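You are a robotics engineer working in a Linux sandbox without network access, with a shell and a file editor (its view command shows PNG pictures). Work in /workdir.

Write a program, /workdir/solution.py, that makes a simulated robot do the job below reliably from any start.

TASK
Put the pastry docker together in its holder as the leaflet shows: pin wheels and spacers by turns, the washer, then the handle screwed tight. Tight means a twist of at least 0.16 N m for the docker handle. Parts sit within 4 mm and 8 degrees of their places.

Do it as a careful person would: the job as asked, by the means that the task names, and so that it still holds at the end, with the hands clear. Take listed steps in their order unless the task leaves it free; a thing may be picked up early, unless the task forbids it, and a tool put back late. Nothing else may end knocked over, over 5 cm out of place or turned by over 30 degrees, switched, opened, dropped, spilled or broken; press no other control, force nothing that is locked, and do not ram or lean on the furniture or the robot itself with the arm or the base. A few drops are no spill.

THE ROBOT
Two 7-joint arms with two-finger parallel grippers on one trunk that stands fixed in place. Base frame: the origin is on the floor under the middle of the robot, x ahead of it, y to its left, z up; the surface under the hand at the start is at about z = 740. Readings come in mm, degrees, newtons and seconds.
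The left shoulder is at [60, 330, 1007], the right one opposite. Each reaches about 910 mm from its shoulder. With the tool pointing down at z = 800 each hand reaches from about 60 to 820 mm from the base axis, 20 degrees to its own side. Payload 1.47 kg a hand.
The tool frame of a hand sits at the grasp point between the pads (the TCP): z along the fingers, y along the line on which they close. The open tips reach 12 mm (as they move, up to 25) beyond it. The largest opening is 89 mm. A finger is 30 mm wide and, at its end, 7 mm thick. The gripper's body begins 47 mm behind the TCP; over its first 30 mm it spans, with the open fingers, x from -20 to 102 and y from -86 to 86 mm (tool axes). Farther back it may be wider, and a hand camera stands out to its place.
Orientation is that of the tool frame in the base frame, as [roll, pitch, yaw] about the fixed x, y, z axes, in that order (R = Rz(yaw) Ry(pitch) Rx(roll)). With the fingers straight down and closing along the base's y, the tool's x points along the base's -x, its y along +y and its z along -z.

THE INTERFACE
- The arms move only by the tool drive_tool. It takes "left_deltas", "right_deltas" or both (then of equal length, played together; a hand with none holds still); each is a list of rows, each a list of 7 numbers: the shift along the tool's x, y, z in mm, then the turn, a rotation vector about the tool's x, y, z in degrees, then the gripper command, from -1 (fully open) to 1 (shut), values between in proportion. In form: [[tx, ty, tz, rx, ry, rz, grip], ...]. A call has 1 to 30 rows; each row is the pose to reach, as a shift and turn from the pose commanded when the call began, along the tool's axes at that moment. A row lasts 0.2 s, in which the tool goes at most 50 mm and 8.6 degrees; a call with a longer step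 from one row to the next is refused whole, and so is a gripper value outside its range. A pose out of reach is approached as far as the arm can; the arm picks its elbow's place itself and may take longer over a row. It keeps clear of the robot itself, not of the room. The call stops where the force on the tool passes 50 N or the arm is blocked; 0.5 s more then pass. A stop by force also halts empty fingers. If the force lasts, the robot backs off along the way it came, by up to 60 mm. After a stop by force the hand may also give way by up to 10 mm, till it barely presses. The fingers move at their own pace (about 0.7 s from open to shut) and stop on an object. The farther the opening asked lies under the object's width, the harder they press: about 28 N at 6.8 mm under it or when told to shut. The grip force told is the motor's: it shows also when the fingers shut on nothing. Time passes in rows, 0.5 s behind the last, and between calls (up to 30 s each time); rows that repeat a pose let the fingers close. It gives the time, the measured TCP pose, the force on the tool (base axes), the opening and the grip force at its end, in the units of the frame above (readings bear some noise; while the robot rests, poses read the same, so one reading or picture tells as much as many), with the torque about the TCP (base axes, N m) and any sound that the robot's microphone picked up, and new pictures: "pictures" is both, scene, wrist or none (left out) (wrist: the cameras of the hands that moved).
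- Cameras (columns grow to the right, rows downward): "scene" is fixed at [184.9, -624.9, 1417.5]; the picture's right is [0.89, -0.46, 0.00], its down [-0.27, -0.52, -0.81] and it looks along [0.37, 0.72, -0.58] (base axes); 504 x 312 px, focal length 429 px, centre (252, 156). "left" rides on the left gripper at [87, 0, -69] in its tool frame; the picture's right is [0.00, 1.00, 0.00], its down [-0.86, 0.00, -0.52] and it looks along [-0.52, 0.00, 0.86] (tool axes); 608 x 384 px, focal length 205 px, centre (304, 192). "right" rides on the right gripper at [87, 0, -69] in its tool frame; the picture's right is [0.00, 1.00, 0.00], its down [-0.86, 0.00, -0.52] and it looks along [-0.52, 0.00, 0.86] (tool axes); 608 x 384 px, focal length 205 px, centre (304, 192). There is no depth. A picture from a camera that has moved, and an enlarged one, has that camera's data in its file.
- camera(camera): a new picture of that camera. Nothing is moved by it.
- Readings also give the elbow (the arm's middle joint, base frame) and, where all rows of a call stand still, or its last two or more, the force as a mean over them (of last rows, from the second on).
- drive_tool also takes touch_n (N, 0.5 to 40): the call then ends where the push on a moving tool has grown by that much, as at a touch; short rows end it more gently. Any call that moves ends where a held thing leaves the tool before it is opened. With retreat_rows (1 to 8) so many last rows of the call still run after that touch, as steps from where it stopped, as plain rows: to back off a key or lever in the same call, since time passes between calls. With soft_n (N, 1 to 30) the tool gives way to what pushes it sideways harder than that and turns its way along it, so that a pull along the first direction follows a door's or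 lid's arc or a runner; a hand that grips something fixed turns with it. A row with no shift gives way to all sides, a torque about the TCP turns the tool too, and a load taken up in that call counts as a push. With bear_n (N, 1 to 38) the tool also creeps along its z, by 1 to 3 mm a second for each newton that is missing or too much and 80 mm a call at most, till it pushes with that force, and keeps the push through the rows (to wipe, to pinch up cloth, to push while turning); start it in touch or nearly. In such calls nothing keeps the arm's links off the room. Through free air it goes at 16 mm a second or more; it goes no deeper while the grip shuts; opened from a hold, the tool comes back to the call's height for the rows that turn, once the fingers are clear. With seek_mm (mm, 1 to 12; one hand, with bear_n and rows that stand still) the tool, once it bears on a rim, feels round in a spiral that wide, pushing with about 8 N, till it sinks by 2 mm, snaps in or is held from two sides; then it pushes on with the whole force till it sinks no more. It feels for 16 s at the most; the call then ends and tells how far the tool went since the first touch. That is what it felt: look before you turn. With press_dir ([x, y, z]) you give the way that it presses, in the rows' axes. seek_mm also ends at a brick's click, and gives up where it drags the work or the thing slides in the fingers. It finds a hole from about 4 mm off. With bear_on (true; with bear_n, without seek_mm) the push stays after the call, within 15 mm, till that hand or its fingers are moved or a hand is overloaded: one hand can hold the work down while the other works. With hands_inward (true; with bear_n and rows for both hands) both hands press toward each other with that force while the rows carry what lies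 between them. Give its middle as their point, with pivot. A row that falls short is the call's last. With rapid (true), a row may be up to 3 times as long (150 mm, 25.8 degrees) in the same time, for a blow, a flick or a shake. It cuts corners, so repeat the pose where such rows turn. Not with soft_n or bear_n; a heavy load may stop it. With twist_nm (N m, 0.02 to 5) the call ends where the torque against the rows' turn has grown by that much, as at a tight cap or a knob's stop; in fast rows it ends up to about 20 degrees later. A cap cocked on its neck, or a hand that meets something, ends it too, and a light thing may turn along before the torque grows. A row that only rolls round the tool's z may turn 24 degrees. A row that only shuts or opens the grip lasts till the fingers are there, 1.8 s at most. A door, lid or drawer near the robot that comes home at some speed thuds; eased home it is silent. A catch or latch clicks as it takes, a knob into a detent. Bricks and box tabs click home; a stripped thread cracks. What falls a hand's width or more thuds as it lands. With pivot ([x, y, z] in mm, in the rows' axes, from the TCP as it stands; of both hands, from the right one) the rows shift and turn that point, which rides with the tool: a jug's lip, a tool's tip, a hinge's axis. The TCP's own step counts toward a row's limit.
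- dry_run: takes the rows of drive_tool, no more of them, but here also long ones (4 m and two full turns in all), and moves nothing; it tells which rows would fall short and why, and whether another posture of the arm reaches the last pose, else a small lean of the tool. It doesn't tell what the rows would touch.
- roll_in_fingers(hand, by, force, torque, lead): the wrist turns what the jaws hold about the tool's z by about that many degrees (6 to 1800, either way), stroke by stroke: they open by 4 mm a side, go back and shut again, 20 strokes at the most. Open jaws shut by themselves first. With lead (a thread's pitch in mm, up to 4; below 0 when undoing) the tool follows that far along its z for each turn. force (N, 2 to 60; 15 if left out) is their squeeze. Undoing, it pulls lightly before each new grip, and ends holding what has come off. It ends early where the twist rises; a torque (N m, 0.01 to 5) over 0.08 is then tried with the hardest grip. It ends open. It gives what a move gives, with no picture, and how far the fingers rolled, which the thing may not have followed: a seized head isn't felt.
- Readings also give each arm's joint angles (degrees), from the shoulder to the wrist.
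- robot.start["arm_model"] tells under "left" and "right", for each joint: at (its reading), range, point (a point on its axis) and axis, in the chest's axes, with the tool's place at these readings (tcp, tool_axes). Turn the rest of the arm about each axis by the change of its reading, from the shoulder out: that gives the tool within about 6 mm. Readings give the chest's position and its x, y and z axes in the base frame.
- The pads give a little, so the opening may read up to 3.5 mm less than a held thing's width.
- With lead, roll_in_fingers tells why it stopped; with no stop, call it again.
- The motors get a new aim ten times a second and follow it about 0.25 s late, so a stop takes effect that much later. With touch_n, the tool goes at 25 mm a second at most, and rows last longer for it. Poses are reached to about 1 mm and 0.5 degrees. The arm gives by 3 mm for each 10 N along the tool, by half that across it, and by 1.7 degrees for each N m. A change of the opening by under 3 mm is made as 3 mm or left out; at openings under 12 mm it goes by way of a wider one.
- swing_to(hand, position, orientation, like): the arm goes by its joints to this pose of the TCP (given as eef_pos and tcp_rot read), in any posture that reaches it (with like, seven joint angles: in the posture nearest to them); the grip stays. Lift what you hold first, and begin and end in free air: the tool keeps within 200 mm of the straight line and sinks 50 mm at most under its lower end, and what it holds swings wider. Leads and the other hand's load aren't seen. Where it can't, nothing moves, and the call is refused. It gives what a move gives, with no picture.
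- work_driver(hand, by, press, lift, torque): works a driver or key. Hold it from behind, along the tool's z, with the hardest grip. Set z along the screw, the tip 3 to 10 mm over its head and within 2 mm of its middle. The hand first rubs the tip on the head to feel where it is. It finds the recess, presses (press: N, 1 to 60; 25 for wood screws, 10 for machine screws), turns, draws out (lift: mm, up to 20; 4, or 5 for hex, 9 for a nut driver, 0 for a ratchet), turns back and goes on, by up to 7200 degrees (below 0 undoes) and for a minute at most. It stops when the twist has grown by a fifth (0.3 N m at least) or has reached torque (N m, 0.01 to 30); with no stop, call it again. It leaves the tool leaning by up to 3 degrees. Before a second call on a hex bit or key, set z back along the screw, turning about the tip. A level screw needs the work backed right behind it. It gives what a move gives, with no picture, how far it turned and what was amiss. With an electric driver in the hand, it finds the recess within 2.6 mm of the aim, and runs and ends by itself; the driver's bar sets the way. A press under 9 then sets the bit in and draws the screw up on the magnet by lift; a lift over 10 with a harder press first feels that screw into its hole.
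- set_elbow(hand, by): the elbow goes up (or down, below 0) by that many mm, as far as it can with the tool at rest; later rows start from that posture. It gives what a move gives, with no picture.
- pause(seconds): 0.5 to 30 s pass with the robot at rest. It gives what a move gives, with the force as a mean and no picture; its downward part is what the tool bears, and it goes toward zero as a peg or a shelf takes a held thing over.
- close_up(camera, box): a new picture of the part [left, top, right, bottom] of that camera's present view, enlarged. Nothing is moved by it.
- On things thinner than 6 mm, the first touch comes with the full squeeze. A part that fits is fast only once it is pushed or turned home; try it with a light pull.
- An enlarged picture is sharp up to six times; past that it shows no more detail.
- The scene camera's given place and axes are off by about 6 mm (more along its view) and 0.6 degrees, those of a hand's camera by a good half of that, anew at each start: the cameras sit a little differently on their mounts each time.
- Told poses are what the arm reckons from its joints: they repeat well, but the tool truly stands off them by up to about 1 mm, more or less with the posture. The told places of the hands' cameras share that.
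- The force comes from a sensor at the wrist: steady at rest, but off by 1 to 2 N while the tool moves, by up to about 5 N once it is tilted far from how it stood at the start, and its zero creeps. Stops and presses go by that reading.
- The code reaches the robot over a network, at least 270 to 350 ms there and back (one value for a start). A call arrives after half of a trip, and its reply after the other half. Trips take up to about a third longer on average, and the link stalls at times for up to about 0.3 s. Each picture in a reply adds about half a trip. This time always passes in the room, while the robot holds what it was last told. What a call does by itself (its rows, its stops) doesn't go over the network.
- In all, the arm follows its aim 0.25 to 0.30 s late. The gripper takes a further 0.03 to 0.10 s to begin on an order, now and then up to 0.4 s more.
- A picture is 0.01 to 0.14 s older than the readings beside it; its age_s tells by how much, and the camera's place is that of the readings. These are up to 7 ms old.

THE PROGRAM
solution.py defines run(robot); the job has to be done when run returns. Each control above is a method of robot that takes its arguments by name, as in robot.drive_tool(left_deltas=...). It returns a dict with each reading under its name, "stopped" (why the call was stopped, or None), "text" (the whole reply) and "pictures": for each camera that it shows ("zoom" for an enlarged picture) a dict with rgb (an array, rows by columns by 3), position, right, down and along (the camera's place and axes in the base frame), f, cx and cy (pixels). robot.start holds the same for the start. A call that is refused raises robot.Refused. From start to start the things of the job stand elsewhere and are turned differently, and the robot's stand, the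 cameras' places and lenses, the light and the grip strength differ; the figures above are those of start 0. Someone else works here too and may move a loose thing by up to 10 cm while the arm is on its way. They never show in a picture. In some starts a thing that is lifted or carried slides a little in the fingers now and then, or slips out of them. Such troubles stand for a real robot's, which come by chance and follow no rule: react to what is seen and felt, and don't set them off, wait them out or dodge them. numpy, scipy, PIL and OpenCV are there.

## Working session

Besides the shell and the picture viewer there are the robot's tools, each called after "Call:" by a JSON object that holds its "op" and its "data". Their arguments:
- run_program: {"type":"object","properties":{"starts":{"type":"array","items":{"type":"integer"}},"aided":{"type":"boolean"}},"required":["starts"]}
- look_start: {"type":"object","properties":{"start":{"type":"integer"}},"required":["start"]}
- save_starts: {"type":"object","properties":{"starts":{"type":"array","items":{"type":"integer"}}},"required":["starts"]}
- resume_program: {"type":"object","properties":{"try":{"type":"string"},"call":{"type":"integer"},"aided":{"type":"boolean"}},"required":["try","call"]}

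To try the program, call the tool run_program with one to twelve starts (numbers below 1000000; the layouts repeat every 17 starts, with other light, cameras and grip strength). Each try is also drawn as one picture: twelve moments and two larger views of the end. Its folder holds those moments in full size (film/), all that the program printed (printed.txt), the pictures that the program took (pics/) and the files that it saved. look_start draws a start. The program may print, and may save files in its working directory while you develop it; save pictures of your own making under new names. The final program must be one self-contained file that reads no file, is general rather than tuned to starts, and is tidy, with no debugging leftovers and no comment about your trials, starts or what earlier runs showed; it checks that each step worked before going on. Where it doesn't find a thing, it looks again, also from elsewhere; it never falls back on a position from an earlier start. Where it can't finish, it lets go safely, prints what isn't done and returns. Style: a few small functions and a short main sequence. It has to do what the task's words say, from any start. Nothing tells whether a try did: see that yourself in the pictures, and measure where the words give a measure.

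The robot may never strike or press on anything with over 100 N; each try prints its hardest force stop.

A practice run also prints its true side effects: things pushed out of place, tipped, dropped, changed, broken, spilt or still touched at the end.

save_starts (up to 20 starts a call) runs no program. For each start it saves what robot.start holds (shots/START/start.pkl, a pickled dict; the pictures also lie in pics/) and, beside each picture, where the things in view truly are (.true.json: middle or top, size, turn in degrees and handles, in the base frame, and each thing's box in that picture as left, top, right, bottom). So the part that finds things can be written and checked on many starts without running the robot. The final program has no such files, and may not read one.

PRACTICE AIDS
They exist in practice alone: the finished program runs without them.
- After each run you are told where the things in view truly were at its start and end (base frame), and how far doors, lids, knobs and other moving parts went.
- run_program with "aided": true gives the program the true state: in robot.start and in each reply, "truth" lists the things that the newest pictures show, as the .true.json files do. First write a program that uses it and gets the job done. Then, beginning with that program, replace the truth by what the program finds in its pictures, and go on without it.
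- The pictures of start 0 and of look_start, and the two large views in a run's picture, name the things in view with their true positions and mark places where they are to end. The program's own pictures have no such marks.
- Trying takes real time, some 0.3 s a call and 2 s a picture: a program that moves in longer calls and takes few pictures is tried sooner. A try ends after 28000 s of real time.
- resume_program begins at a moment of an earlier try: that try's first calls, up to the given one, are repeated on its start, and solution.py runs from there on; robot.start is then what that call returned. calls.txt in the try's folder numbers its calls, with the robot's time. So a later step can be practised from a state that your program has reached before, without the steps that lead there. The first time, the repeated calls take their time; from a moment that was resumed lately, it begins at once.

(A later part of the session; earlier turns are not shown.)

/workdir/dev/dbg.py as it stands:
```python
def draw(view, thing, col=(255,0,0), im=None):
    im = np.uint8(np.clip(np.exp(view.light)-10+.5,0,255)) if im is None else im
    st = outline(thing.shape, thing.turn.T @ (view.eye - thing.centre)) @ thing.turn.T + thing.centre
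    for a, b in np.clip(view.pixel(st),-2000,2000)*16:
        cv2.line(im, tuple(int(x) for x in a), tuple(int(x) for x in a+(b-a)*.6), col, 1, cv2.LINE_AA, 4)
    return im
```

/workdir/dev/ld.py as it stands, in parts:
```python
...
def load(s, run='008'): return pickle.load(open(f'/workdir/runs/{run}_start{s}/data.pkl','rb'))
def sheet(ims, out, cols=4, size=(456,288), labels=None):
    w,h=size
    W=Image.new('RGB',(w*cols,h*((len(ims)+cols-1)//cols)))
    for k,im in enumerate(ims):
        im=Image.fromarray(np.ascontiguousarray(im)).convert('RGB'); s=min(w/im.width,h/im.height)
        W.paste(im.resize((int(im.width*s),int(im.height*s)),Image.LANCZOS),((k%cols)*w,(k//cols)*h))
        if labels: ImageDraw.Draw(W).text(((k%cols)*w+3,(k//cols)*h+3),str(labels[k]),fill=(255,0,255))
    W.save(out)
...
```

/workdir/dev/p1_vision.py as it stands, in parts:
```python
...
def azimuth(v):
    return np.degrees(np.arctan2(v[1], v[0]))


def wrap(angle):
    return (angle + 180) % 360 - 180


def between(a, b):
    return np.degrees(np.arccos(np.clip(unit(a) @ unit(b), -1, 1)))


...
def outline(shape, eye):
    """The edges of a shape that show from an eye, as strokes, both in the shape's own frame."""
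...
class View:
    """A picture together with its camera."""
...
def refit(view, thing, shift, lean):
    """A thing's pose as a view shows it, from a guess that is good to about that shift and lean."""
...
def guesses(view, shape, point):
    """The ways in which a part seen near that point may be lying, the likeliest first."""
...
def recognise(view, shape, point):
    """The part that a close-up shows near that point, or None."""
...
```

```bash
cd /workdir && cat dev/e3.py dev/e45.py dev/e5.py dev/e6.py; ls runs/008_start0 runs/006_start0 runs/007_start0; cat shots/0/pics/*right.true.json | head -c 3000
```

```text
def place(robot, A, P, dia, ax, off, tag, home):
    P = np.array(P)
    A.move([P[0], P[1], 990], grip=gcmd(dia+16))
    r = A.move([P[0], P[1], 830], pictures='wrist')
    zoom(robot, A.side, r['pictures'][A.side], P, 55 if dia>40 else 32, tag+'_pre')
    z = 757.5 + ext(dia-2)
    A.move([P[0], P[1], z], step=20); A.say('down')
    A.move(grip=gcmd(dia-10), hold=3); A.say('grip')
    drop = z - P[2]
    A.move([P[0], P[1], z+25], step=10)
    A.move([P[0], P[1], 990])
    r = A.move([ax[0]+off[0], ax[1]+off[1], 932+drop+5+25], pictures='wrist'); A.say('hover')
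    zoom(robot, A.side, r['pictures'][A.side], A.p-[0,0,drop+10], 75, tag+'_held')
    print([ (t['name'], t['centre'], t['tilt']) for t in r['truth'] if t['centre'][2]>800])
    A.move([ax[0]+off[0], ax[1]+off[1], 932+drop+5+3]); A.say('above')
    r = A.move([ax[0]+off[0], ax[1]+off[1], 932-40], step=3, touch_n=6, pictures='wrist'); A.say('in')
    print([ (t['name'], t['centre'], t['tilt']) for t in r['truth'] if t['centre'][2]>800])
    if r['stopped']:
        r = robot.drive_tool(**{A.side+'_deltas': [[0,0,0,0,0,0,A.grip]]*5}, bear_n=8, seek_mm=5, pictures='wrist')
        A.last = r; A.p, A.R = A.measured(); A.say('seek'); print([l for l in r['text'].split('\n') if not l.startswith(('left_','right_','chest'))])
        print([ (t['name'], t['centre'], t['tilt']) for t in r['truth'] if t['centre'][2]>800])
        r = A.move([A.p[0], A.p[1], 932-40], step=3, touch_n=8, pictures='wrist'); A.say('in2')
    r = A.move(grip=gcmd(dia+16), hold=2); A.say('open'); print([l for l in r['text'].split('\n') if not l.startswith(('left_','right_','chest'))])
    A.move([A.p[0], A.p[1], 990])
    r = A.move(home, pictures='wrist')
    print([ (t['name'], t['centre'], t['tilt']) for t in r['truth'] if t['centre'][2]>800])
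    zoom(robot, A.side, r['pictures'][A.side], [ax[0],ax[1],875], 70, tag+'_after')

def run(robot):
    A = Arm(robot, 'right'); B = Arm(robot, 'left')
    ax = things(robot.start, 'docker axle')[0]['centre']
    W = [t['centre'] for t in things(robot.start, 'pin wheel')]
    S = [t['centre'] for t in things(robot.start, 'spacer')]
    w = things(robot.start, 'brass washer')[0]['centre']
    hA = [ax[0]-30, ax[1]-170, 990]; hB = [ax[0]-30, ax[1]+170, 990]
    spin(B, 0, 270, hB); B.say()
    spin(A, 0, -270, hA); A.say()
    offs = [(0,0),(0,0),(1,0),(0,1),(2,0),(0,2),(3,0),(0,3),(0,0),(0,0)]
    for k in range(10):
        print('=====', k, offs[k])
        if k==9: place(robot, A, w, 30, ax, offs[k], f'p{k}', hA)
        elif k%2==0: place(robot, B, W[k//2], 57, ax, offs[k], f'p{k}', hB)
        else: place(robot, A, S[k//2], 24, ax, offs[k], f'p{k}', hA)
def note(r): print('   ', [l for l in r['text'].split('\n') if not l.startswith(('left_','right_','chest','time','right joints','left joints'))])
def H(r): 
    print('   ', [(t['name'], t['centre'], t['yaw'], t['tilt']) for t in r.get('truth', []) if t['name'] in ('docker handle','docker axle')])
    return (things(r, 'docker handle') or [None])[0]
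def pose(yaw, tilt=0):
    return rz(yaw) @ ry(-tilt) @ DOWN
def snap(robot, A, P, half, tag):
    r = robot.camera(camera=A.side); H(r)
    zoom(robot, A.side, r['pictures'][A.side], P, half, tag)
    return H(r)
def part1(robot):
    A = Arm(robot, 'right'); B = Arm(robot, 'left')
    B.move([450, 300, 1000], grip=-1)
    c = np.array([626, -240, 768.5]); az = 30
    # camera on the ferrule side
    spin(A, -270, -360+az, [c[0], c[1], 860]) if False else None
    A.grip = gcmd(50)
    spin(A, -270, az, [c[0], c[1], 860]) if False else spin(A, -270, az-180, [c[0], c[1], 860]); A.say()
    snap(robot, A, c, 70, 'h0')
    A.move([c[0], c[1], 782.5], step=20); A.move(grip=1, hold=3); A.say('grip')
    A.move([c[0], c[1], 815], step=10); snap(robot, A, A.p-[0,0,14], 110, 'h1')
    spot = np.array([560, -255, 769.5])
    spin(A, az-180, -270, [spot[0], spot[1], 815]); A.say()
    r = A.move([spot[0], spot[1], 775], step=4, touch_n=3); A.say('laid')
    A.move(grip=gcmd(50), hold=2); A.move([spot[0], spot[1], 850])
    spin(A, -270, -90, [spot[0], spot[1], 850]); A.say()
    h = snap(robot, A, spot, 70, 'h2')
    c = np.array(h['centre']); az = h['yaw']-90
    print(c, az)
    u = np.array([np.cos(np.radians(az)), np.sin(np.radians(az)), 0])
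    R = pose(az, -50)
    g = c + u*10
    tcp = g - R[:,2]*23.5*0 
    # lowest finger corner 2 mm over the board
    low = (R @ np.array([-15, 0, 25.5]))[2]
    s = (757 - low - g[2]) / (-R[2,2])
    tcp = g - R[:,2]*s; print('tcp', tcp, s)
    A.move(tcp - R[:,2]*60, R); A.say(); snap(robot, A, c, 70, 'h3')
    A.move(tcp, step=10, touch_n=5); A.say('at'); A.move(grip=1, hold=3); A.say('grip')
    A.move(tcp+[0,0,70], step=15); snap(robot, A, c+[0,0,70], 110, 'h4')
    A.move([spot[0], spot[1], 870], pose(az, 0)); A.say()
    spin(A, az, -270, [spot[0], spot[1], 870])
    R2 = pose(-270, 40)
    foot = R.T @ (c - u*36.5 - tcp); print('foot', foot)
    t2 = np.array([spot[0], spot[1], 755]) - R2 @ foot
    A.move(t2+[0,0,20], R2); A.say(); snap(robot, A, spot+[0,0,40], 110, 'h5')
    A.move(t2-[0,0,5], step=2, touch_n=3); A.say('stood'); print(t2)
    A.move(grip=gcmd(55), hold=2)
    A.move(A.p - R2[:,2]*60); snap(robot, A, spot+[0,0,20], 80, 'h6')
    A.move([spot[0], spot[1], 880], pose(-270)); A.say()
    h = snap(robot, A, spot+[0,0,20], 80, 'h7')
    c = np.array(h['centre'])
    A.move([c[0], c[1], 880]); A.move([c[0], c[1], 755+52], step=15); A.move(grip=1, hold=3); A.say('grip')
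    A.move([c[0], c[1], 1010]); snap(robot, A, A.p-[0,0,20], 110, 'h8')
    A.move([590, -20, 932+52+10]); A.say(); snap(robot, A, A.p-[0,0,40], 110, 'h9')
    r = A.move([590, -20, 932+52-15], step=1.5, touch_n=5); A.say('on'); snap(robot, A, A.p-[0,0,40], 70, 'h10')
    return A
def run(robot):
    A = part1(robot)
    for k in range(3):
        try:
            r = robot.roll_in_fingers(hand='right', by=1800 if k else 360, force=15, torque=0.25, lead=1.5)
        except robot.Refused as e:
            print('refused', e); break
        A.last = r; A.p, A.R = A.measured(); A.say('roll'); note(r); print({k:v for k,v in r.items() if not k.startswith(('left_','right_','chest')) and k not in ('text','truth','pictures')}, r['stopped'])
        r = robot.camera(camera='right'); H(r)
        zoom(robot, 'right', r['pictures']['right'], [590,-20,940], 70, f'r{k}')
def note(r): print('   ', [l for l in r['text'].split('\n') if not l.startswith(('left_','right_','chest','time','right joints','left joints'))])
def H(r): 
    print('   ', [(t['name'], t['centre'], t['yaw'], t['tilt']) for t in r.get('truth', []) if t['name'] in ('docker handle','docker axle','brass washer')])
def run(robot):
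    A = Arm(robot, 'right'); A.grip = 1
    for k in range(3):
        try:
            r = robot.roll_in_fingers(hand='right', by=1800 if k else 360, force=15, torque=0.25, lead=1.5)
        except robot.Refused as e:
            print('refused', e); break
        A.last = r; A.p, A.R = A.measured(); A.say('roll'); note(r); print({k:v for k,v in r.items() if not k.startswith(('left_','right_','chest')) and k not in ('text','truth','pictures')}, r['stopped'])
        r = robot.camera(camera='right'); H(r)
        zoom(robot, 'right', r['pictures']['right'], [590,-20,940], 70, f'r{k}')
DATA = {}
def rec(name, r, A):
    pic = list(r['pictures'].values())[0]
    DATA[name] = dict(pic=pic, truth=r.get('truth'), side=A.side, tcp=A.measured(), gap=A.last[A.side+'_finger_gap'])
    return pic
def look(robot, A, P, half_mm, name):
    p, R = A.measured()
    cam = dict(position=p+R@[87,0,-69], right=R[:,1], down=R@[-0.856,0,-0.517], along=R@[-0.517,0,0.856], f=205.4, cx=304, cy=192)
    u, v = project(cam, P); h = max(32, half_mm*205.4/((np.array(P)-cam['position'])@cam['along']))
    h = min(h, 191); w = h*608/384
    u = np.clip(u, w, 608-w); v = np.clip(v, h, 384-h)
    return rec(name, robot.close_up(camera=A.side, box=[int(u-w), int(v-h), int(u+w), int(v+h)]), A)
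def run(robot):
    try: collect(robot)
    finally: pickle.dump(DATA, open('data.pkl','wb'))
def collect(robot):
    A = Arm(robot, 'right'); B = Arm(robot, 'left')
    w = np.array(things(robot.start, 'brass washer')[0]['centre']); ax = w + [-65, 110, 0]
    hd = things(robot.start, 'docker handle')[0]
    for X, s, yaw in ((B, 1, 270), (A, -1, -270)):
        spin(X, 0, yaw, [ax[0], ax[1]+s*190, 1000])
        rec(X.side+'_survey', robot.camera(camera=X.side), X)
        rec(X.side+'_fingers', robot.close_up(camera=X.side, box=[152, 192, 456, 384]), X)
        look(robot, X, [ax[0], ax[1], 865], 75, X.side+'_axle_far')
        X.move([ax[0], ax[1]+s*250, 1000])
    for X, s, name, P, dia in ((B, 1, 'wheel', ax+[-5, 215, 3], 57), (A, -1, 'spacer', ax+[-85, -110, 0], 24), (A, -1, 'washer', w, 30)):
        X.move([P[0], P[1], 960], grip=gcmd(dia+14))
        X.move([P[0], P[1], 835])
        look(robot, X, P, dia/2+20, name+'_pre')
        if name == 'washer' and np.linalg.norm(np.array(hd['centre'])-w) < 70: 
            X.move([P[0], P[1], 960]); continue
        z = 757.5 + ext(dia-2)
        X.move([P[0], P[1], z], step=20); X.move(grip=1, hold=3)
        X.move([P[0], P[1], z+25], step=10); X.move([P[0], P[1], 990])
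        drop = z-P[2]
        X.move([ax[0], ax[1], 932+drop+35]); X.say(name)
        look(robot, X, X.p-[0,0,drop], dia/2+15, name+'_held')
        look(robot, X, [ax[0], ax[1], 900], 55, name+'_axle')
        X.move([ax[0], ax[1], 932+drop+8]); X.move([ax[0], ax[1], 892], step=5, touch_n=6)
        X.move(grip=gcmd(dia+14), hold=1); X.move([ax[0], ax[1], 990], grip=-1 if dia>40 else None)
        X.move([ax[0], ax[1]+s*50, 975], grip=-1)
        look(robot, X, [ax[0], ax[1], 865], 70, name+'_after')
        X.move([ax[0], ax[1]+s*250, 1000])
    c = np.array(hd['centre'])
    A.move([min(c[0],720), c[1], 960]); A.move([min(c[0],720), c[1], 870])
    look(robot, A, c, 60, 'handle_a')
    A.move(R=rz(30)@DOWN)
    look(robot, A, c, 60, 'handle_b')
    A.move([min(c[0],720), c[1], 990])
runs/006_start0:
calls.txt
film
film.png
h0.pkl
h0.png
h0_s.png
h1.pkl
h1.png
h10.pkl
h10.png
h10_s.png
h1_s.png
h2.pkl
h2.png
h2_s.png
h3.pkl
h3.png
h3_s.png
h4.pkl
h4.png
h4_s.png
h5.pkl
h5.png
h5_s.png
h6.pkl
h6.png
h6_s.png
h7.pkl
h7.png
h7_s.png
h8.pkl
h8.png
h8_s.png
h9.pkl
h9.png
h9_s.png
pics
printed.txt
solution.py

runs/007_start0:
calls.txt
film
film.png
h0.pkl
h0.png
h1.pkl
h1.png
h10.pkl
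h10.png
h2.pkl
h2.png
h3.pkl
h3.png
h4.pkl
h4.png
h5.pkl
h5.png
h6.pkl
h6.png
h7.pkl
h7.png
h8.pkl
h8.png
h9.pkl
h9.png
pics
printed.txt
r0.pkl
r0.png
r1.pkl
r1.png
r2.pkl
r2.png
solution.py

runs/008_start0:
calls.txt
data.pkl
film
film.png
pics
printed.txt
solution.py
{"time_s": 0.0, "things": [{"name": "pin wheel", "centre": [675.0, 195.0, 767.0], "size": [57.0, 57.0, 10.0], "yaw": -90.0, "tilt": 0, "foot_top_z": [762.0, 772.0], "box": [392, 218, 414, 231]}, {"name": "spacer", "centre": [505.0, -130.0, 764.0], "size": [24.0, 24.0, 10.0], "yaw": -90.0, "tilt": 0, "foot_top_z": [759.0, 769.0], "box": [278, 164, 288, 175]}, {"name": "pin wheel", "centre": [675.0, 95.0, 767.0], "size": [57.0, 57.0, 10.0], "yaw": -83.0, "tilt": 0, "foot_top_z": [762.0, 772.0], "box": [356, 218, 377, 234]}, {"name": "spacer", "centre": [505.0, -195.0, 764.0], "size": [24.0, 24.0, 10.0], "yaw": -90.0, "tilt": 0, "foot_top_z": [759.0, 769.0], "box": [250, 164, 261, 175]}, {"name": "pin wheel", "centre": [585.0, 195.0, 767.0], "size": [57.0, 57.0, 10.0], "yaw": -76.0, "tilt": 0, "foot_top_z": [762.0, 772.0], "box": [400, 189, 424, 208]}, {"name": "spacer", "centre": [575.0, -130.0, 764.0], "size": [24.0, 24.0, 10.0], "yaw": -90.0, "tilt": 0, "foot_top_z": [759.0, 769.0], "box": [279, 190, 289, 199]}, {"name": "pin wheel", "centre": [585.0, 95.0, 767.0], "size": [57.0, 57.0, 10.0], "yaw": -69.0, "tilt": 0, "foot_top_z": [762.0, 772.0], "box": [361, 189, 384, 208]}, {"name": "spacer", "centre": [575.0, -195.0, 764.0], "size": [24.0, 24.0, 10.0], "yaw": -90.0, "tilt": 0, "foot_top_z": [759.0, 769.0], "box": [254, 190, 264, 199]}, {"name": "pin wheel", "centre": [502.0, 145.0, 767.0], "size": [57.0, 57.0, 10.0], "yaw": -62.0, "tilt": 0, "foot_top_z": [762.0, 772.0], "box": [387, 157, 413, 180]}, {"name":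 "brass washer", "centre": [655.0, -130.0, 764.0], "size": [30.0, 30.0, 2.0], "yaw": -90.0, "tilt": 0, "foot_top_z": [763.0, 765.0], "box": [280, 215, 291, 224]}, {"name": "docker handle", "centre": [626.0, -240.0, 768.0], "size": [29.0, 29.0, 73.0], "yaw": 120.0, "tilt": 89, "foot_top_z": [748.0, 788.0], "box": [232, 198, 255, 223]}, {"name": "docker axle", "centre": [590.0, -20.0, 844.0], "size": [26.0, 26.0, 177.0], "yaw": -90.0, "tilt": 0, "foot_top_z": [755.0, 932.0], "box": [324, 204, 337, 250]}, {"name": "green prep board", "centre": [590.0, -20.0, 770.0], "size": [560.0, 280.0, 60.0], "yaw": -90.0, "tilt": 0, "foot_top_z": [740.0, 800.0], "box": [208, 144, 453, 237]}]}
```

View /workdir/start0/pics/000_scene.png

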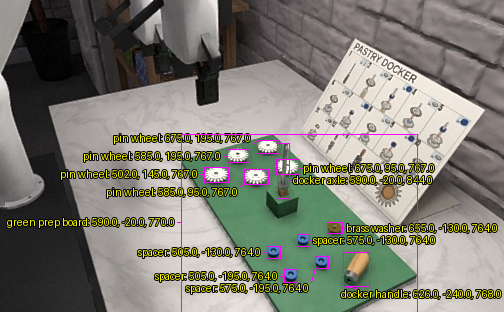

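```bash
cd /workdir && cat > dev/t7.py <<'EOF'
import sys,time; sys.path.insert(0,'dev')
from ld import *; from p1_vision import *
exec(open('dev/dbg.py').read())
np.set_printoptions(precision=1,suppress=True,linewidth=220)
SH=pickle.load(open('v/shift.pkl','rb'))
ims=[];lab=[]
rng=np.random.default_rng(1)
for s in [0,2,3,5,6,9,12,15]:
    D=load(s); V=lambda n:View(D[n]['pic'],D[n]['tcp'][1]@SH[s,D[n]['side']])
    for sh,n,name in ((WHEEL,'wheel','pin wheel'),(SPACER,'spacer','spacer'),(WASHER,'washer','brass washer')):
        for kind in ('pre','held'):
            k=f'{n}_{kind}'
            if k not in D: continue
            v=V(k); T=[t for t in D[k]['truth'] if t['name']==name]
            if not T: print(s,k,'no truth'); continue
            tr=min(T,key=lambda t:np.linalg.norm(np.array(t['centre'])-D[k]['tcp'][0])); c=np.array(tr['centre'])
            t=time.time()
            if kind=='pre': th=recognise(v,sh,c+rng.normal(0,3,3))
            else: th=refit(v,Thing(sh,c+rng.normal(0,1.5,3),np.eye(3),0),2.5,5)
            if th is None: print(s,k,'NONE'); continue
            print(s,k,'err',th.centre-c,'tilt %.1f'%between(th.turn[:,2],UP),tr['tilt'],'match %.2f'%th.match,'%.2fs'%(time.time()-t))
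            if s in (0,3,6,12): ims.append(draw(v,th)); lab.append(f'{s} {k}')
sheet(ims,'v/m.png',6,(304,192),lab)
EOF
python dev/t7.py
```

```text
0 wheel_pre err [ 0.9 -0.   0.4] tilt 1.2 0 match 0.45 0.82s
0 wheel_held err [0.1 0.2 0.5] tilt 0.4 0 match 0.34 0.63s
0 spacer_pre err [-0.1 -1.   1.6] tilt 1.3 0 match 0.70 0.34s
0 spacer_held err [ 0.6 -0.8  0.7] tilt 1.0 0 match 0.83 0.31s
0 washer_pre err [-0.1 -0.2  0.1] tilt 0.5 0 match 0.77 0.39s
0 washer_held err [ 0.1  0.5 -0.3] tilt 0.8 0 match 0.79 0.36s
2 wheel_pre err [-0.5  0.7  0.3] tilt 0.5 0 match 0.50 0.74s
2 wheel_held err [-0.1  0.5 -0.5] tilt 0.9 0 match 0.37 0.63s
2 spacer_pre err [-0.  -1.5  1.8] tilt 0.4 0 match 0.72 0.34s
2 spacer_held err [ 0.4 -0.1  1. ] tilt 0.1 0 match 0.79 0.31s
2 washer_pre err [-0.  -0.2  0.2] tilt 0.7 0 match 0.79 0.36s
2 washer_held err [-0.4  0.3 -0.7] tilt 0.4 0 match 0.78 0.34s
3 wheel_pre err [0.4 1.2 0.4] tilt 0.7 0 match 0.50 0.67s
3 wheel_held err [ 0.9  0.7 -0.7] tilt 1.1 0 match 0.30 0.58s
3 spacer_pre err [-0.3 -1.2  1.3] tilt 1.1 0 match 0.75 0.31s
3 spacer_held err [-0.1 -0.3  0.4] tilt 0.7 0 match 0.85 0.31s
3 washer_pre err [-0.3  0.1  0. ] tilt 0.4 0 match 0.83 0.35s
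3 washer_held err [-0.5  0.3 -0.2] tilt 0.9 0 match 0.79 0.34s
5 wheel_pre err [-0.4  0.4  1.8] tilt 0.5 0 match 0.48 0.64s
5 wheel_held err [0.1 0.6 0.6] tilt 1.0 1 match 0.37 0.55s
5 spacer_pre err [ 0.1 -1.4  1.8] tilt 0.6 0 match 0.75 0.30s
5 spacer_held err [ 0.5 -0.9  0.4] tilt 0.6 0 match 0.84 0.29s
5 washer_pre err [ 0.2 -0.1  0.1] tilt 0.4 0 match 0.80 0.35s
5 washer_held err [-0.5  0.7 -0.8] tilt 0.8 0 match 0.80 0.33s
6 wheel_pre err [-0.2 -1.   1. ] tilt 1.1 0 match 0.50 0.67s
6 wheel_held err [-0.5 -0.4  0. ] tilt 1.1 0 match 0.35 0.61s
6 spacer_pre err [ 1.2 -1.7  2.1] tilt 0.8 0 match 0.73 0.34s
6 spacer_held err [ 0.7 -1.1  1.5] tilt 0.4 0 match 0.83 0.32s
6 washer_pre err [ 1.4 -1.   0.9] tilt 0.8 0 match 0.76 0.37s
6 washer_held err [ 1.1 -0.6  0.4] tilt 0.5 0 match 0.79 0.37s
9 wheel_pre err [0.6 1.7 1.6] tilt 0.1 0 match 0.50 0.71s
9 wheel_held err [0.1 1.3 0.9] tilt 0.4 0 match 0.33 0.63s
9 spacer_pre err [-0.8 -2.5  1.8] tilt 0.9 0 match 0.72 0.33s
9 spacer_held err [-0.7 -1.   0.2] tilt 0.7 0 match 0.83 0.29s
9 washer_pre err [-0.6 -1.7  1.3] tilt 1.1 0 match 0.73 0.36s
9 washer_held err [-0.5 -0.7 -0.7] tilt 0.9 0 match 0.78 0.34s
12 wheel_pre err [0.4 2.2 1.8] tilt 0.4 0 match 0.46 0.66s
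12 wheel_held err [0.4 1.8 0.6] tilt 0.2 0 match 0.31 0.58s
12 spacer_pre err [ 0.8 -1.1  1.7] tilt 1.5 0 match 0.68 0.32s
12 spacer_held err [ 0.6 -0.7  0.2] tilt 0.8 0 match 0.79 0.31s
12 washer_pre err [ 0.6 -0.4  0.7] tilt 0.5 0 match 0.73 0.36s
12 washer_held err [0.9 0.4 0.2] tilt 0.7 0 match 0.79 0.34s
15 wheel_pre err [-0.2  1.6  1.2] tilt 0.4 0 match 0.52 0.68s
15 wheel_held err [0.6 0.6 0.1] tilt 0.9 0 match 0.39 0.59s
15 spacer_pre err [-1.7 -0.6  1.3] tilt 0.9 0 match 0.74 0.32s
15 spacer_held err [-1.2  0.4  0.4] tilt 1.3 2 match 0.80 0.30s
15 washer_pre err [-1.   0.3  0.5] tilt 1.4 0 match 0.62 0.37s
```

```bash
cd /workdir && cat > dev/t8.py <<'EOF'
import sys,time; sys.path.insert(0,'dev')
from ld import *; from p1_vision import *
exec(open('dev/dbg.py').read())
np.set_printoptions(precision=1,suppress=True,linewidth=220)
SH=pickle.load(open('v/shift.pkl','rb'))
ims=[];lab=[]
rng=np.random.default_rng(1)
for s in [0,2,3,5,6,9,12,15]:
    D=load(s); V=lambda n:View(D[n]['pic'],D[n]['tcp'][1]@SH[s,D[n]['side']])
    for k in ('handle_a','handle_b'):
        v=V(k); T=[t for t in D[k]['truth'] if t['name']=='docker handle']
        if not T: print(s,k,'no truth'); continue
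        tr=T[0]; c=np.array(tr['centre']); t=time.time()
        G=guesses(v,HANDLE,c+rng.normal(0,3,3)); F=[refit(v,g,4,10) for g in G]
        th=recognise(v,HANDLE,c+rng.normal(0,3,3))
        if th is None: print(s,k,'NONE',[round(f.match,2) for f in F]); th=max(F,key=lambda f:f.match)
        a=th.turn[:,2]
        print(s,k,'err',th.centre-c,'tilt %.1f az %.0f'%(between(a,UP),azimuth(a)),'true',tr['tilt'],wrap(tr['yaw']-90),'match %.2f'%th.match,[round(f.match,2) for f in F],'%.2fs'%(time.time()-t))
        ims.append(draw(v,th)); lab.append(f'{s} {k}')
sheet(ims,'v/m.png',4,(456,288),lab)
EOF
python dev/t8.py
```

```text
0 handle_a err [-0.  -0.9  2.2] tilt 90.1 az 28 true 89 30.0 match 0.64 [0.34, 0.64, 0.37] 2.28s
0 handle_b err [-1.2 -0.4  2.6] tilt 90.0 az 28 true 89 30.0 match 0.60 [0.34, 0.6, 0.29] 2.04s
2 handle_a err [-0.1 -1.2  0.9] tilt 88.5 az -166 true 89 12.0 match 0.60 [0.6, 0.27, 0.27] 2.05s
2 handle_b err [-1.4 -1.2  1.5] tilt 88.0 az -166 true 89 12.0 match 0.60 [0.6, 0.52, 0.27] 2.01s
3 handle_a err [ 0.  -1.3  1. ] tilt 88.4 az -86 true 89 94.0 match 0.69 [0.53, 0.7, 0.28] 1.97s
3 handle_b err [-0.7 -0.4  1.1] tilt 88.0 az -86 true 89 94.0 match 0.59 [0.52, 0.59, 0.35] 2.05s
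5 handle_a err [-0.5 -1.2  2.2] tilt 89.7 az 127 true 88 -53.0 match 0.71 [0.71, 0.35, 0.38] 2.02s
5 handle_b err [-1.6 -0.5  0.5] tilt 90.3 az 126 true 88 -53.0 match 0.61 [0.61, 0.31, 0.36] 2.19s
6 handle_a err [ 1.2 -1.3  2.3] tilt 69.5 az 169 true 70 -19.0 match 0.63 [0.63, 0.31, 0.4] 2.25s
6 handle_b err [-0.5 -0.8  1.4] tilt 69.8 az 169 true 70 -19.0 match 0.68 [0.68, 0.46, 0.35] 1.96s
9 handle_a err [-0.8 -3.1  2.2] tilt 88.0 az -83 true 89 97.0 match 0.69 [0.34, 0.69, 0.31] 2.01s
9 handle_b err [-2.2 -1.   1.7] tilt 88.6 az -83 true 89 97.0 match 0.59 [0.39, 0.58, 0.36] 1.93s
12 handle_a err [ 0.7 -1.   2.2] tilt 0.3 az -45 true 0 -180.0 match 0.63 [0.32, 0.26, 0.63] 2.15s
12 handle_b err [ 0.2 -0.3  1.1] tilt 0.5 az -135 true 0 -180.0 match 0.58 [0.24, 0.22, 0.58] 2.08s
15 handle_a err [-1.4 -0.5  2.1] tilt 90.6 az 125 true 90 -58.0 match 0.67 [0.67, 0.35, 0.36] 2.06s
15 handle_b err [-1.9  1.2  2.4] tilt 91.8 az 124 true 90 -58.0 match 0.60 [0.61, 0.31, 0.31] 2.09s
```

View /workdir/v/m.png

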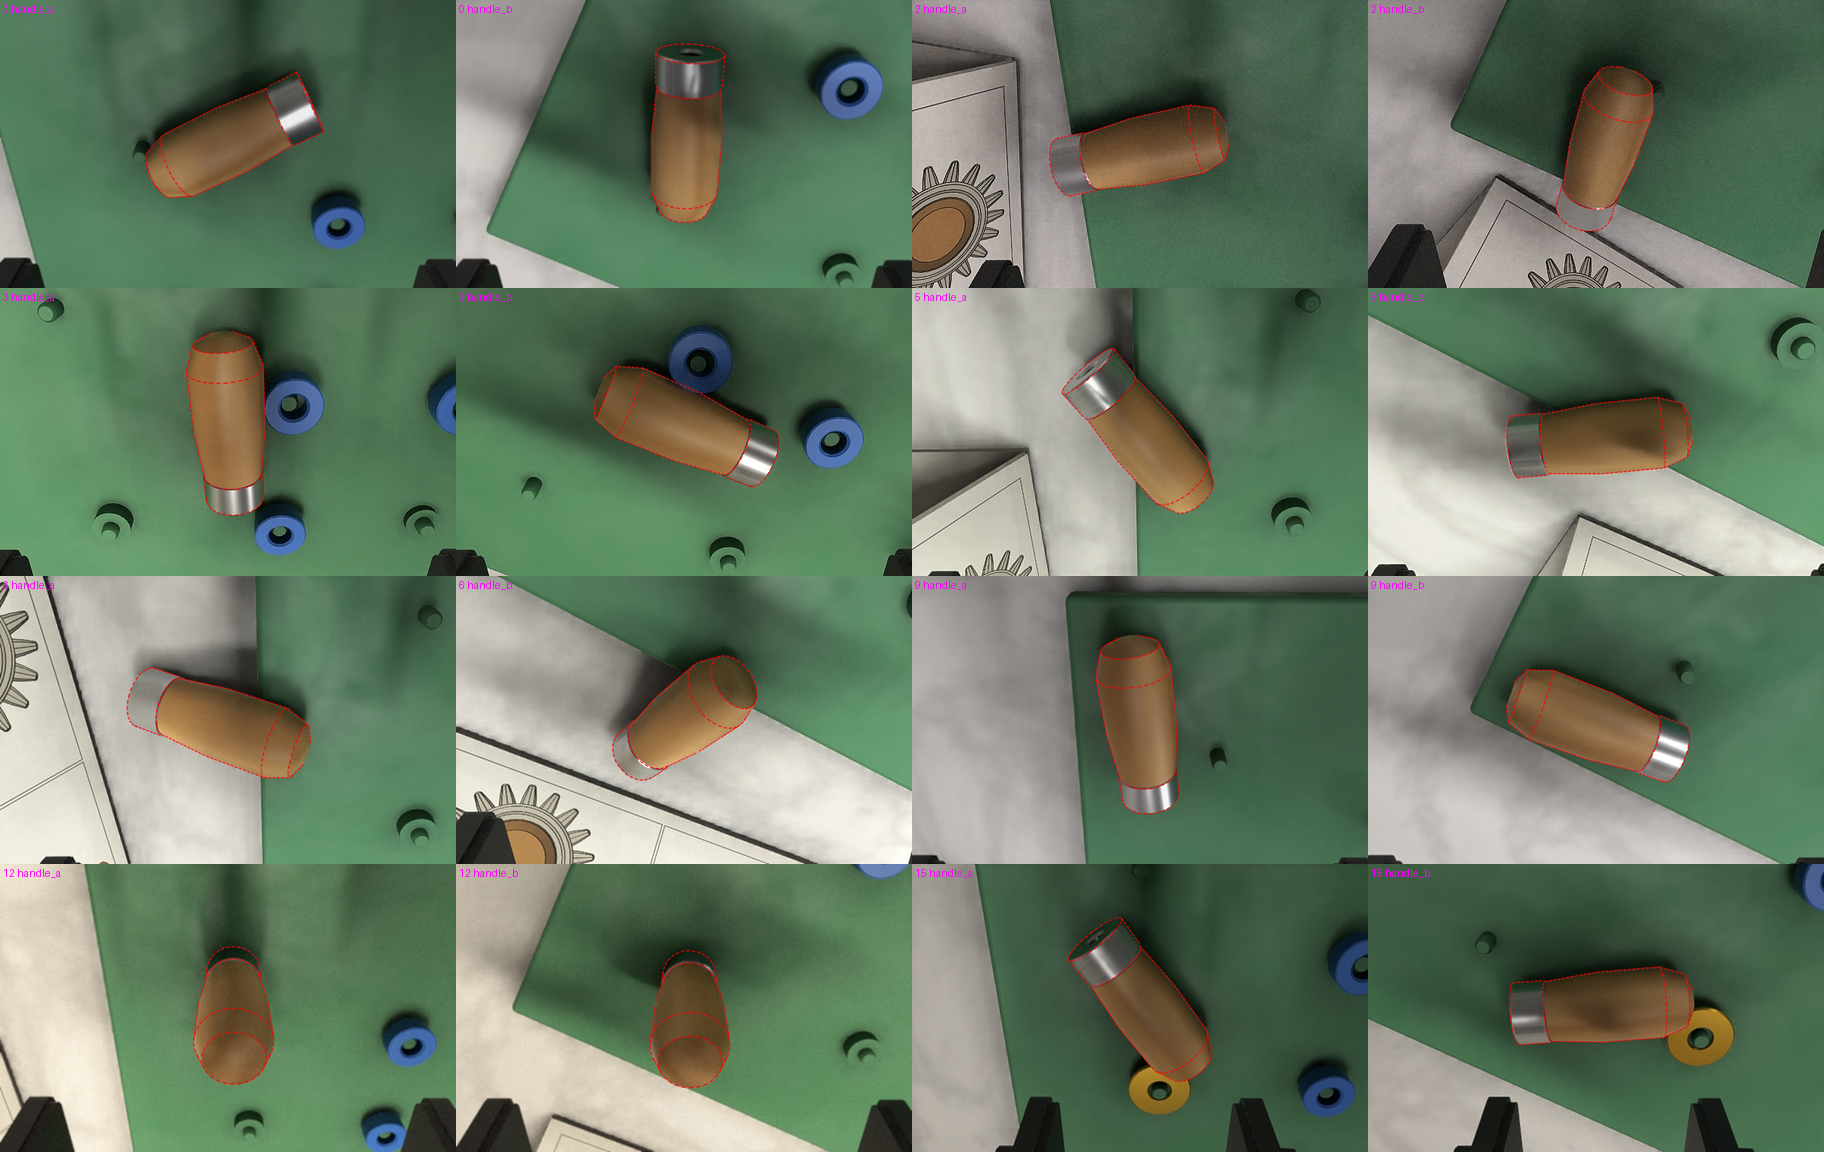

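```bash
cd /workdir && cat > dev/t9.py <<'EOF'
import sys,time; sys.path.insert(0,'dev')
from ld import *; from p1_vision import *
exec(open('dev/dbg.py').read())
np.set_printoptions(precision=1,suppress=True,linewidth=220)
SH=pickle.load(open('v/shift.pkl','rb'))
ims=[];lab=[]
rng=np.random.default_rng(1)
def tip(d):
    T=[t for t in d['truth'] if t['name']=='docker axle']
    return T[0] if T else None
for s in [0,2,3,5,6,9,12,15]:
    D=load(s); V=lambda n:View(D[n]['pic'],D[n]['tcp'][1]@SH[s,D[n]['side']])
    for ks in (['left_axle_far'],['right_axle_far'],['left_axle_far','right_axle_far'],['wheel_axle'],['spacer_axle'],['wheel_after'],['spacer_after'],['washer_after']):
        if ks[0] not in D: continue
        vs=[V(k) for k in ks]; tr=tip(D[ks[0]])
        if tr is None: print(s,ks,'no truth'); continue
        c=np.array(tr['centre'],float); c[2]=932; t=time.time()
        far='far' in ks[0]
        g=c+rng.normal(0,4 if far else 1.5,3)*[1,1,0]
        cc,R,m=fit(lambda e:outline(AXLE,e),vs,g,np.eye(3),np.diag([6,6,1.5]) if far else np.diag([2,2,1]),[.5,.5,0])
        th=Thing(AXLE,cc,R,m)
        print(s,ks,'err',cc-c,'tilt %.1f'%(between(R[:,2],UP)),'true',tr['centre'],tr['tilt'],'match %.2f'%m,'%.2fs'%(time.time()-t))
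        if s in(0,3,12) and len(ks)==1: ims.append(draw(vs[0],th)); lab.append(f'{s} {ks[0]}')
sheet(ims,'v/m.png',4,(456,288),lab)
EOF
python dev/t9.py
```

```text
0 ['left_axle_far'] err [ 1.2 -0.5 -1.4] tilt 0.5 true [590.0, -20.0, 844.0] 0 match 0.66 0.52s
0 ['right_axle_far'] err [-0.4 -0.4  0.7] tilt 0.4 true [590.0, -20.0, 844.0] 0 match 0.60 0.45s
0 ['left_axle_far', 'right_axle_far'] err [ 1.2  1.5 -0.4] tilt 0.2 true [590.0, -20.0, 844.0] 0 match 0.38 0.90s
0 ['wheel_axle'] err [0.4 0.6 1.1] tilt 0.2 true [590.0, -20.0, 844.0] 0 match 0.55 0.48s
0 ['spacer_axle'] err [ 0.2  0.2 -1. ] tilt 2.0 true [590.0, -20.0, 844.0] 0 match 0.54 0.51s
0 ['wheel_after'] err [0.4 2.1 1.3] tilt 4.0 true [590.0, -20.0, 844.0] 0 match 0.53 0.52s
0 ['spacer_after'] err [ 0.1  2.  -1.5] tilt 2.5 true [590.0, -20.0, 844.0] 0 match 0.43 0.52s
0 ['washer_after'] err [ 0.1 -2.8  2.4] tilt 2.0 true [590.0, -20.0, 844.0] 0 match 0.41 0.53s
2 ['left_axle_far'] err [-0.1 -0.5 -1.7] tilt 1.5 true [640.0, -20.0, 844.0] 0 match 0.63 0.55s
2 ['right_axle_far'] err [ 0.4 -1.6  0.5] tilt 0.1 true [640.0, -20.0, 844.0] 0 match 0.62 0.51s
2 ['left_axle_far', 'right_axle_far'] err [ 0.1 -0.8  0.1] tilt 0.1 true [640.0, -20.0, 844.0] 0 match 0.47 0.98s
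2 ['wheel_axle'] err [-0.5 -0.5 -1.2] tilt 0.2 true [640.0, -20.0, 844.0] 0 match 0.63 0.50s
2 ['spacer_axle'] err [ 0.   0.4 -0.6] tilt 1.6 true [640.0, -20.0, 844.0] 0 match 0.55 0.56s
2 ['wheel_after'] err [-0.5  1.8  1.1] tilt 4.1 true [640.0, -20.0, 844.0] 0 match 0.54 0.51s
2 ['spacer_after'] err [ 0.  -0.3  0. ] tilt 3.7 true [640.0, -20.0, 844.0] 0 match 0.49 0.53s
2 ['washer_after'] err [ 0.  -0.7  0.3] tilt 3.7 true [640.0, -20.0, 844.0] 0 match 0.46 0.52s
3 ['left_axle_far'] err [ 0.9 -0.   0.4] tilt 0.2 true [590.0, -120.0, 844.0] 0 match 0.58 0.54s
3 ['right_axle_far'] err [-0.  -0.4  0.9] tilt 0.2 true [590.0, -120.0, 844.0] 0 match 0.59 0.54s
3 ['left_axle_far', 'right_axle_far'] err [0.8 0.3 0.4] tilt 0.3 true [590.0, -120.0, 844.0] 0 match 0.47 1.07s
3 ['wheel_axle'] err [ 0.7  1.8 -0.3] tilt 1.0 true [590.0, -120.0, 844.0] 0 match 0.57 0.56s
3 ['spacer_axle'] err [-0.3  0.9 -1.2] tilt 1.7 true [590.0, -120.0, 844.0] 0 match 0.57 0.54s
3 ['wheel_after'] err [ 1.  -0.4 -0.5] tilt 3.4 true [590.0, -120.0, 844.0] 0 match 0.52 0.54s
3 ['spacer_after'] err [ 0.3  0.1 -0.1] tilt 3.3 true [590.0, -120.0, 844.0] 0 match 0.48 0.52s
3 ['washer_after'] err [-0.2 -3.6  2.9] tilt 2.9 true [590.0, -120.0, 844.0] 0 match 0.48 0.56s
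5 ['left_axle_far'] err [ 0.4 -1.4 -0.2] tilt 0.6 true [590.0, -20.0, 844.0] 0 match 0.65 0.51s
5 ['right_axle_far'] err [-0.1 -0.7 -0.1] tilt 0.2 true [590.0, -20.0, 844.0] 0 match 0.57 0.52s
5 ['left_axle_far', 'right_axle_far'] err [ 0.3 -1.   0. ] tilt 0.3 true [590.0, -20.0, 844.0] 0 match 0.57 1.02s
5 ['wheel_axle'] err [ 0.  -0.1  0.1] tilt 0.3 true [590.0, -20.0, 844.0] 0 match 0.56 0.53s
5 ['spacer_axle'] err [ 0.3  0.3 -0.6] tilt 2.0 true [590.0, -20.0, 844.0] 0 match 0.60 0.53s
5 ['wheel_after'] err [-0.  -0.6  0.1] tilt 2.9 true [590.0, -20.0, 844.0] 0 match 0.55 0.53s
5 ['spacer_after'] err [-0.1  0.3 -0.3] tilt 3.4 true [590.0, -20.0, 844.0] 0 match 0.47 0.49s
5 ['washer_after'] err [ 0.1 -1.5  1.3] tilt 4.3 true [590.0, -20.0, 844.0] 0 match 0.46 0.48s
6 ['left_axle_far'] err [-0.5 -0.9  1.4] tilt 0.5 true [590.0, -20.0, 844.0] 0 match 0.63 0.47s
6 ['right_axle_far'] err [ 1.4 -0.3  0.8] tilt 0.3 true [590.0, -20.0, 844.0] 0 match 0.57 0.47s
6 ['left_axle_far', 'right_axle_far'] err [-0.6 -0.6  1.6] tilt 0.6 true [590.0, -20.0, 844.0] 0 match 0.34 0.96s
6 ['wheel_axle'] err [-0.6 -1.2 -0.1] tilt 0.4 true [590.0, -20.0, 844.0] 0 match 0.53 0.53s
6 ['spacer_axle'] err [ 1.  -0.6  0.7] tilt 2.1 true [590.0, -20.0, 844.0] 0 match 0.58 0.48s
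6 ['wheel_after'] err [-0.5 -4.  -2.1] tilt 2.8 true [590.0, -20.0, 844.0] 0 match 0.51 0.52s
6 ['spacer_after'] err [ 1.3 -0.8  0.5] tilt 3.6 true [590.0, -20.0, 844.0] 0 match 0.49 0.52s
6 ['washer_after'] err [ 1.  -0.6  0.8] tilt 3.1 true [590.0, -20.0, 844.0] 0 match 0.46 0.54s
9 ['left_axle_far'] err [ 0.7  1.4 -0.2] tilt 0.3 true [590.0, -120.0, 844.0] 0 match 0.65 0.51s
9 ['right_axle_far'] err [ 0.2 -1.4  0.2] tilt 0.6 true [590.0, -120.0, 844.0] 0 match 0.56 0.50s
9 ['left_axle_far', 'right_axle_far'] err [ 0.8 -1.9 -1.8] tilt 1.6 true [590.0, -120.0, 844.0] 0 match 0.41 1.07s
9 ['wheel_axle'] err [0.1 2.2 2.6] tilt 0.2 true [590.0, -120.0, 844.0] 0 match 0.49 0.55s
9 ['spacer_axle'] err [-0.6 -0.8 -0.9] tilt 1.9 true [590.0, -120.0, 844.0] 0 match 0.55 0.48s
9 ['wheel_after'] err [0.3 1.4 0.7] tilt 3.6 true [590.0, -120.0, 844.0] 0 match 0.52 0.48s
9 ['spacer_after'] err [0.3 6.  3.3] tilt 2.4 true [590.0, -120.0, 844.0] 0 match 0.36 0.48s
9 ['washer_after'] err [-0.3 -2.8  1.2] tilt 3.0 true [590.0, -120.0, 844.0] 0 match 0.44 0.52s
12 ['left_axle_far'] err [0.6 1.7 0.8] tilt 0.4 true [590.0, -20.0, 844.0] 0 match 0.58 0.51s
12 ['right_axle_far'] err [1.1 0.9 0.8] tilt 0.6 true [590.0, -20.0, 844.0] 0 match 0.52 0.51s
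12 ['left_axle_far', 'right_axle_far'] err [1.  1.3 0.6] tilt 0.5 true [590.0, -20.0, 844.0] 0 match 0.47 1.00s
12 ['wheel_axle'] err [0.5 2.2 1.5] tilt 0.2 true [590.0, -20.0, 844.0] 0 match 0.51 0.50s
12 ['spacer_axle'] err [ 1.   1.7 -2.1] tilt 2.0 true [590.0, -20.0, 844.0] 0 match 0.54 0.52s
12 ['wheel_after'] err [0.4 5.4 3.8] tilt 4.8 true [590.0, -20.0, 844.0] 0 match 0.54 0.53s
12 ['spacer_after'] err [ 0.8  5.3 -3.6] tilt 2.7 true [590.0, -20.0, 844.0] 0 match 0.43 0.53s
12 ['washer_after'] err [ 0.8 -3.8  3.8] tilt 2.3 true [590.0, -20.0, 844.0] 0 match 0.43 0.54s
15 ['left_axle_far'] err [ 0.6  1.  -0. ] tilt 0.2 true [590.0, 80.0, 844.0] 0 match 0.67 0.54s
15 ['right_axle_far'] err [-0.9  0.1  0.3] tilt 0.5 true [590.0, 80.0, 844.0] 0 match 0.60 0.51s
15 ['left_axle_far', 'right_axle_far'] err [ 0.6  1.  -0.1] tilt 0.1 true [590.0, 80.0, 844.0] 0 match 0.38 0.99s
15 ['wheel_axle'] err [ 0.1  0.7 -0.1] tilt 0.1 true [590.0, 80.0, 844.0] 0 match 0.58 0.50s
15 ['spacer_axle'] err [-1.3  1.4 -1.1] tilt 1.6 true [590.0, 80.0, 844.0] 0 match 0.57 0.48s
15 ['wheel_after'] err [ 0.4  0.2 -0.8] tilt 3.3 true [590.0, 80.0, 844.0] 0 match 0.54 0.47s
15 ['spacer_after'] err [-1.1 -2.5  2.1] tilt 6.8 true [590.0, 80.0, 844.0] 0 match 0.53 0.47s
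```

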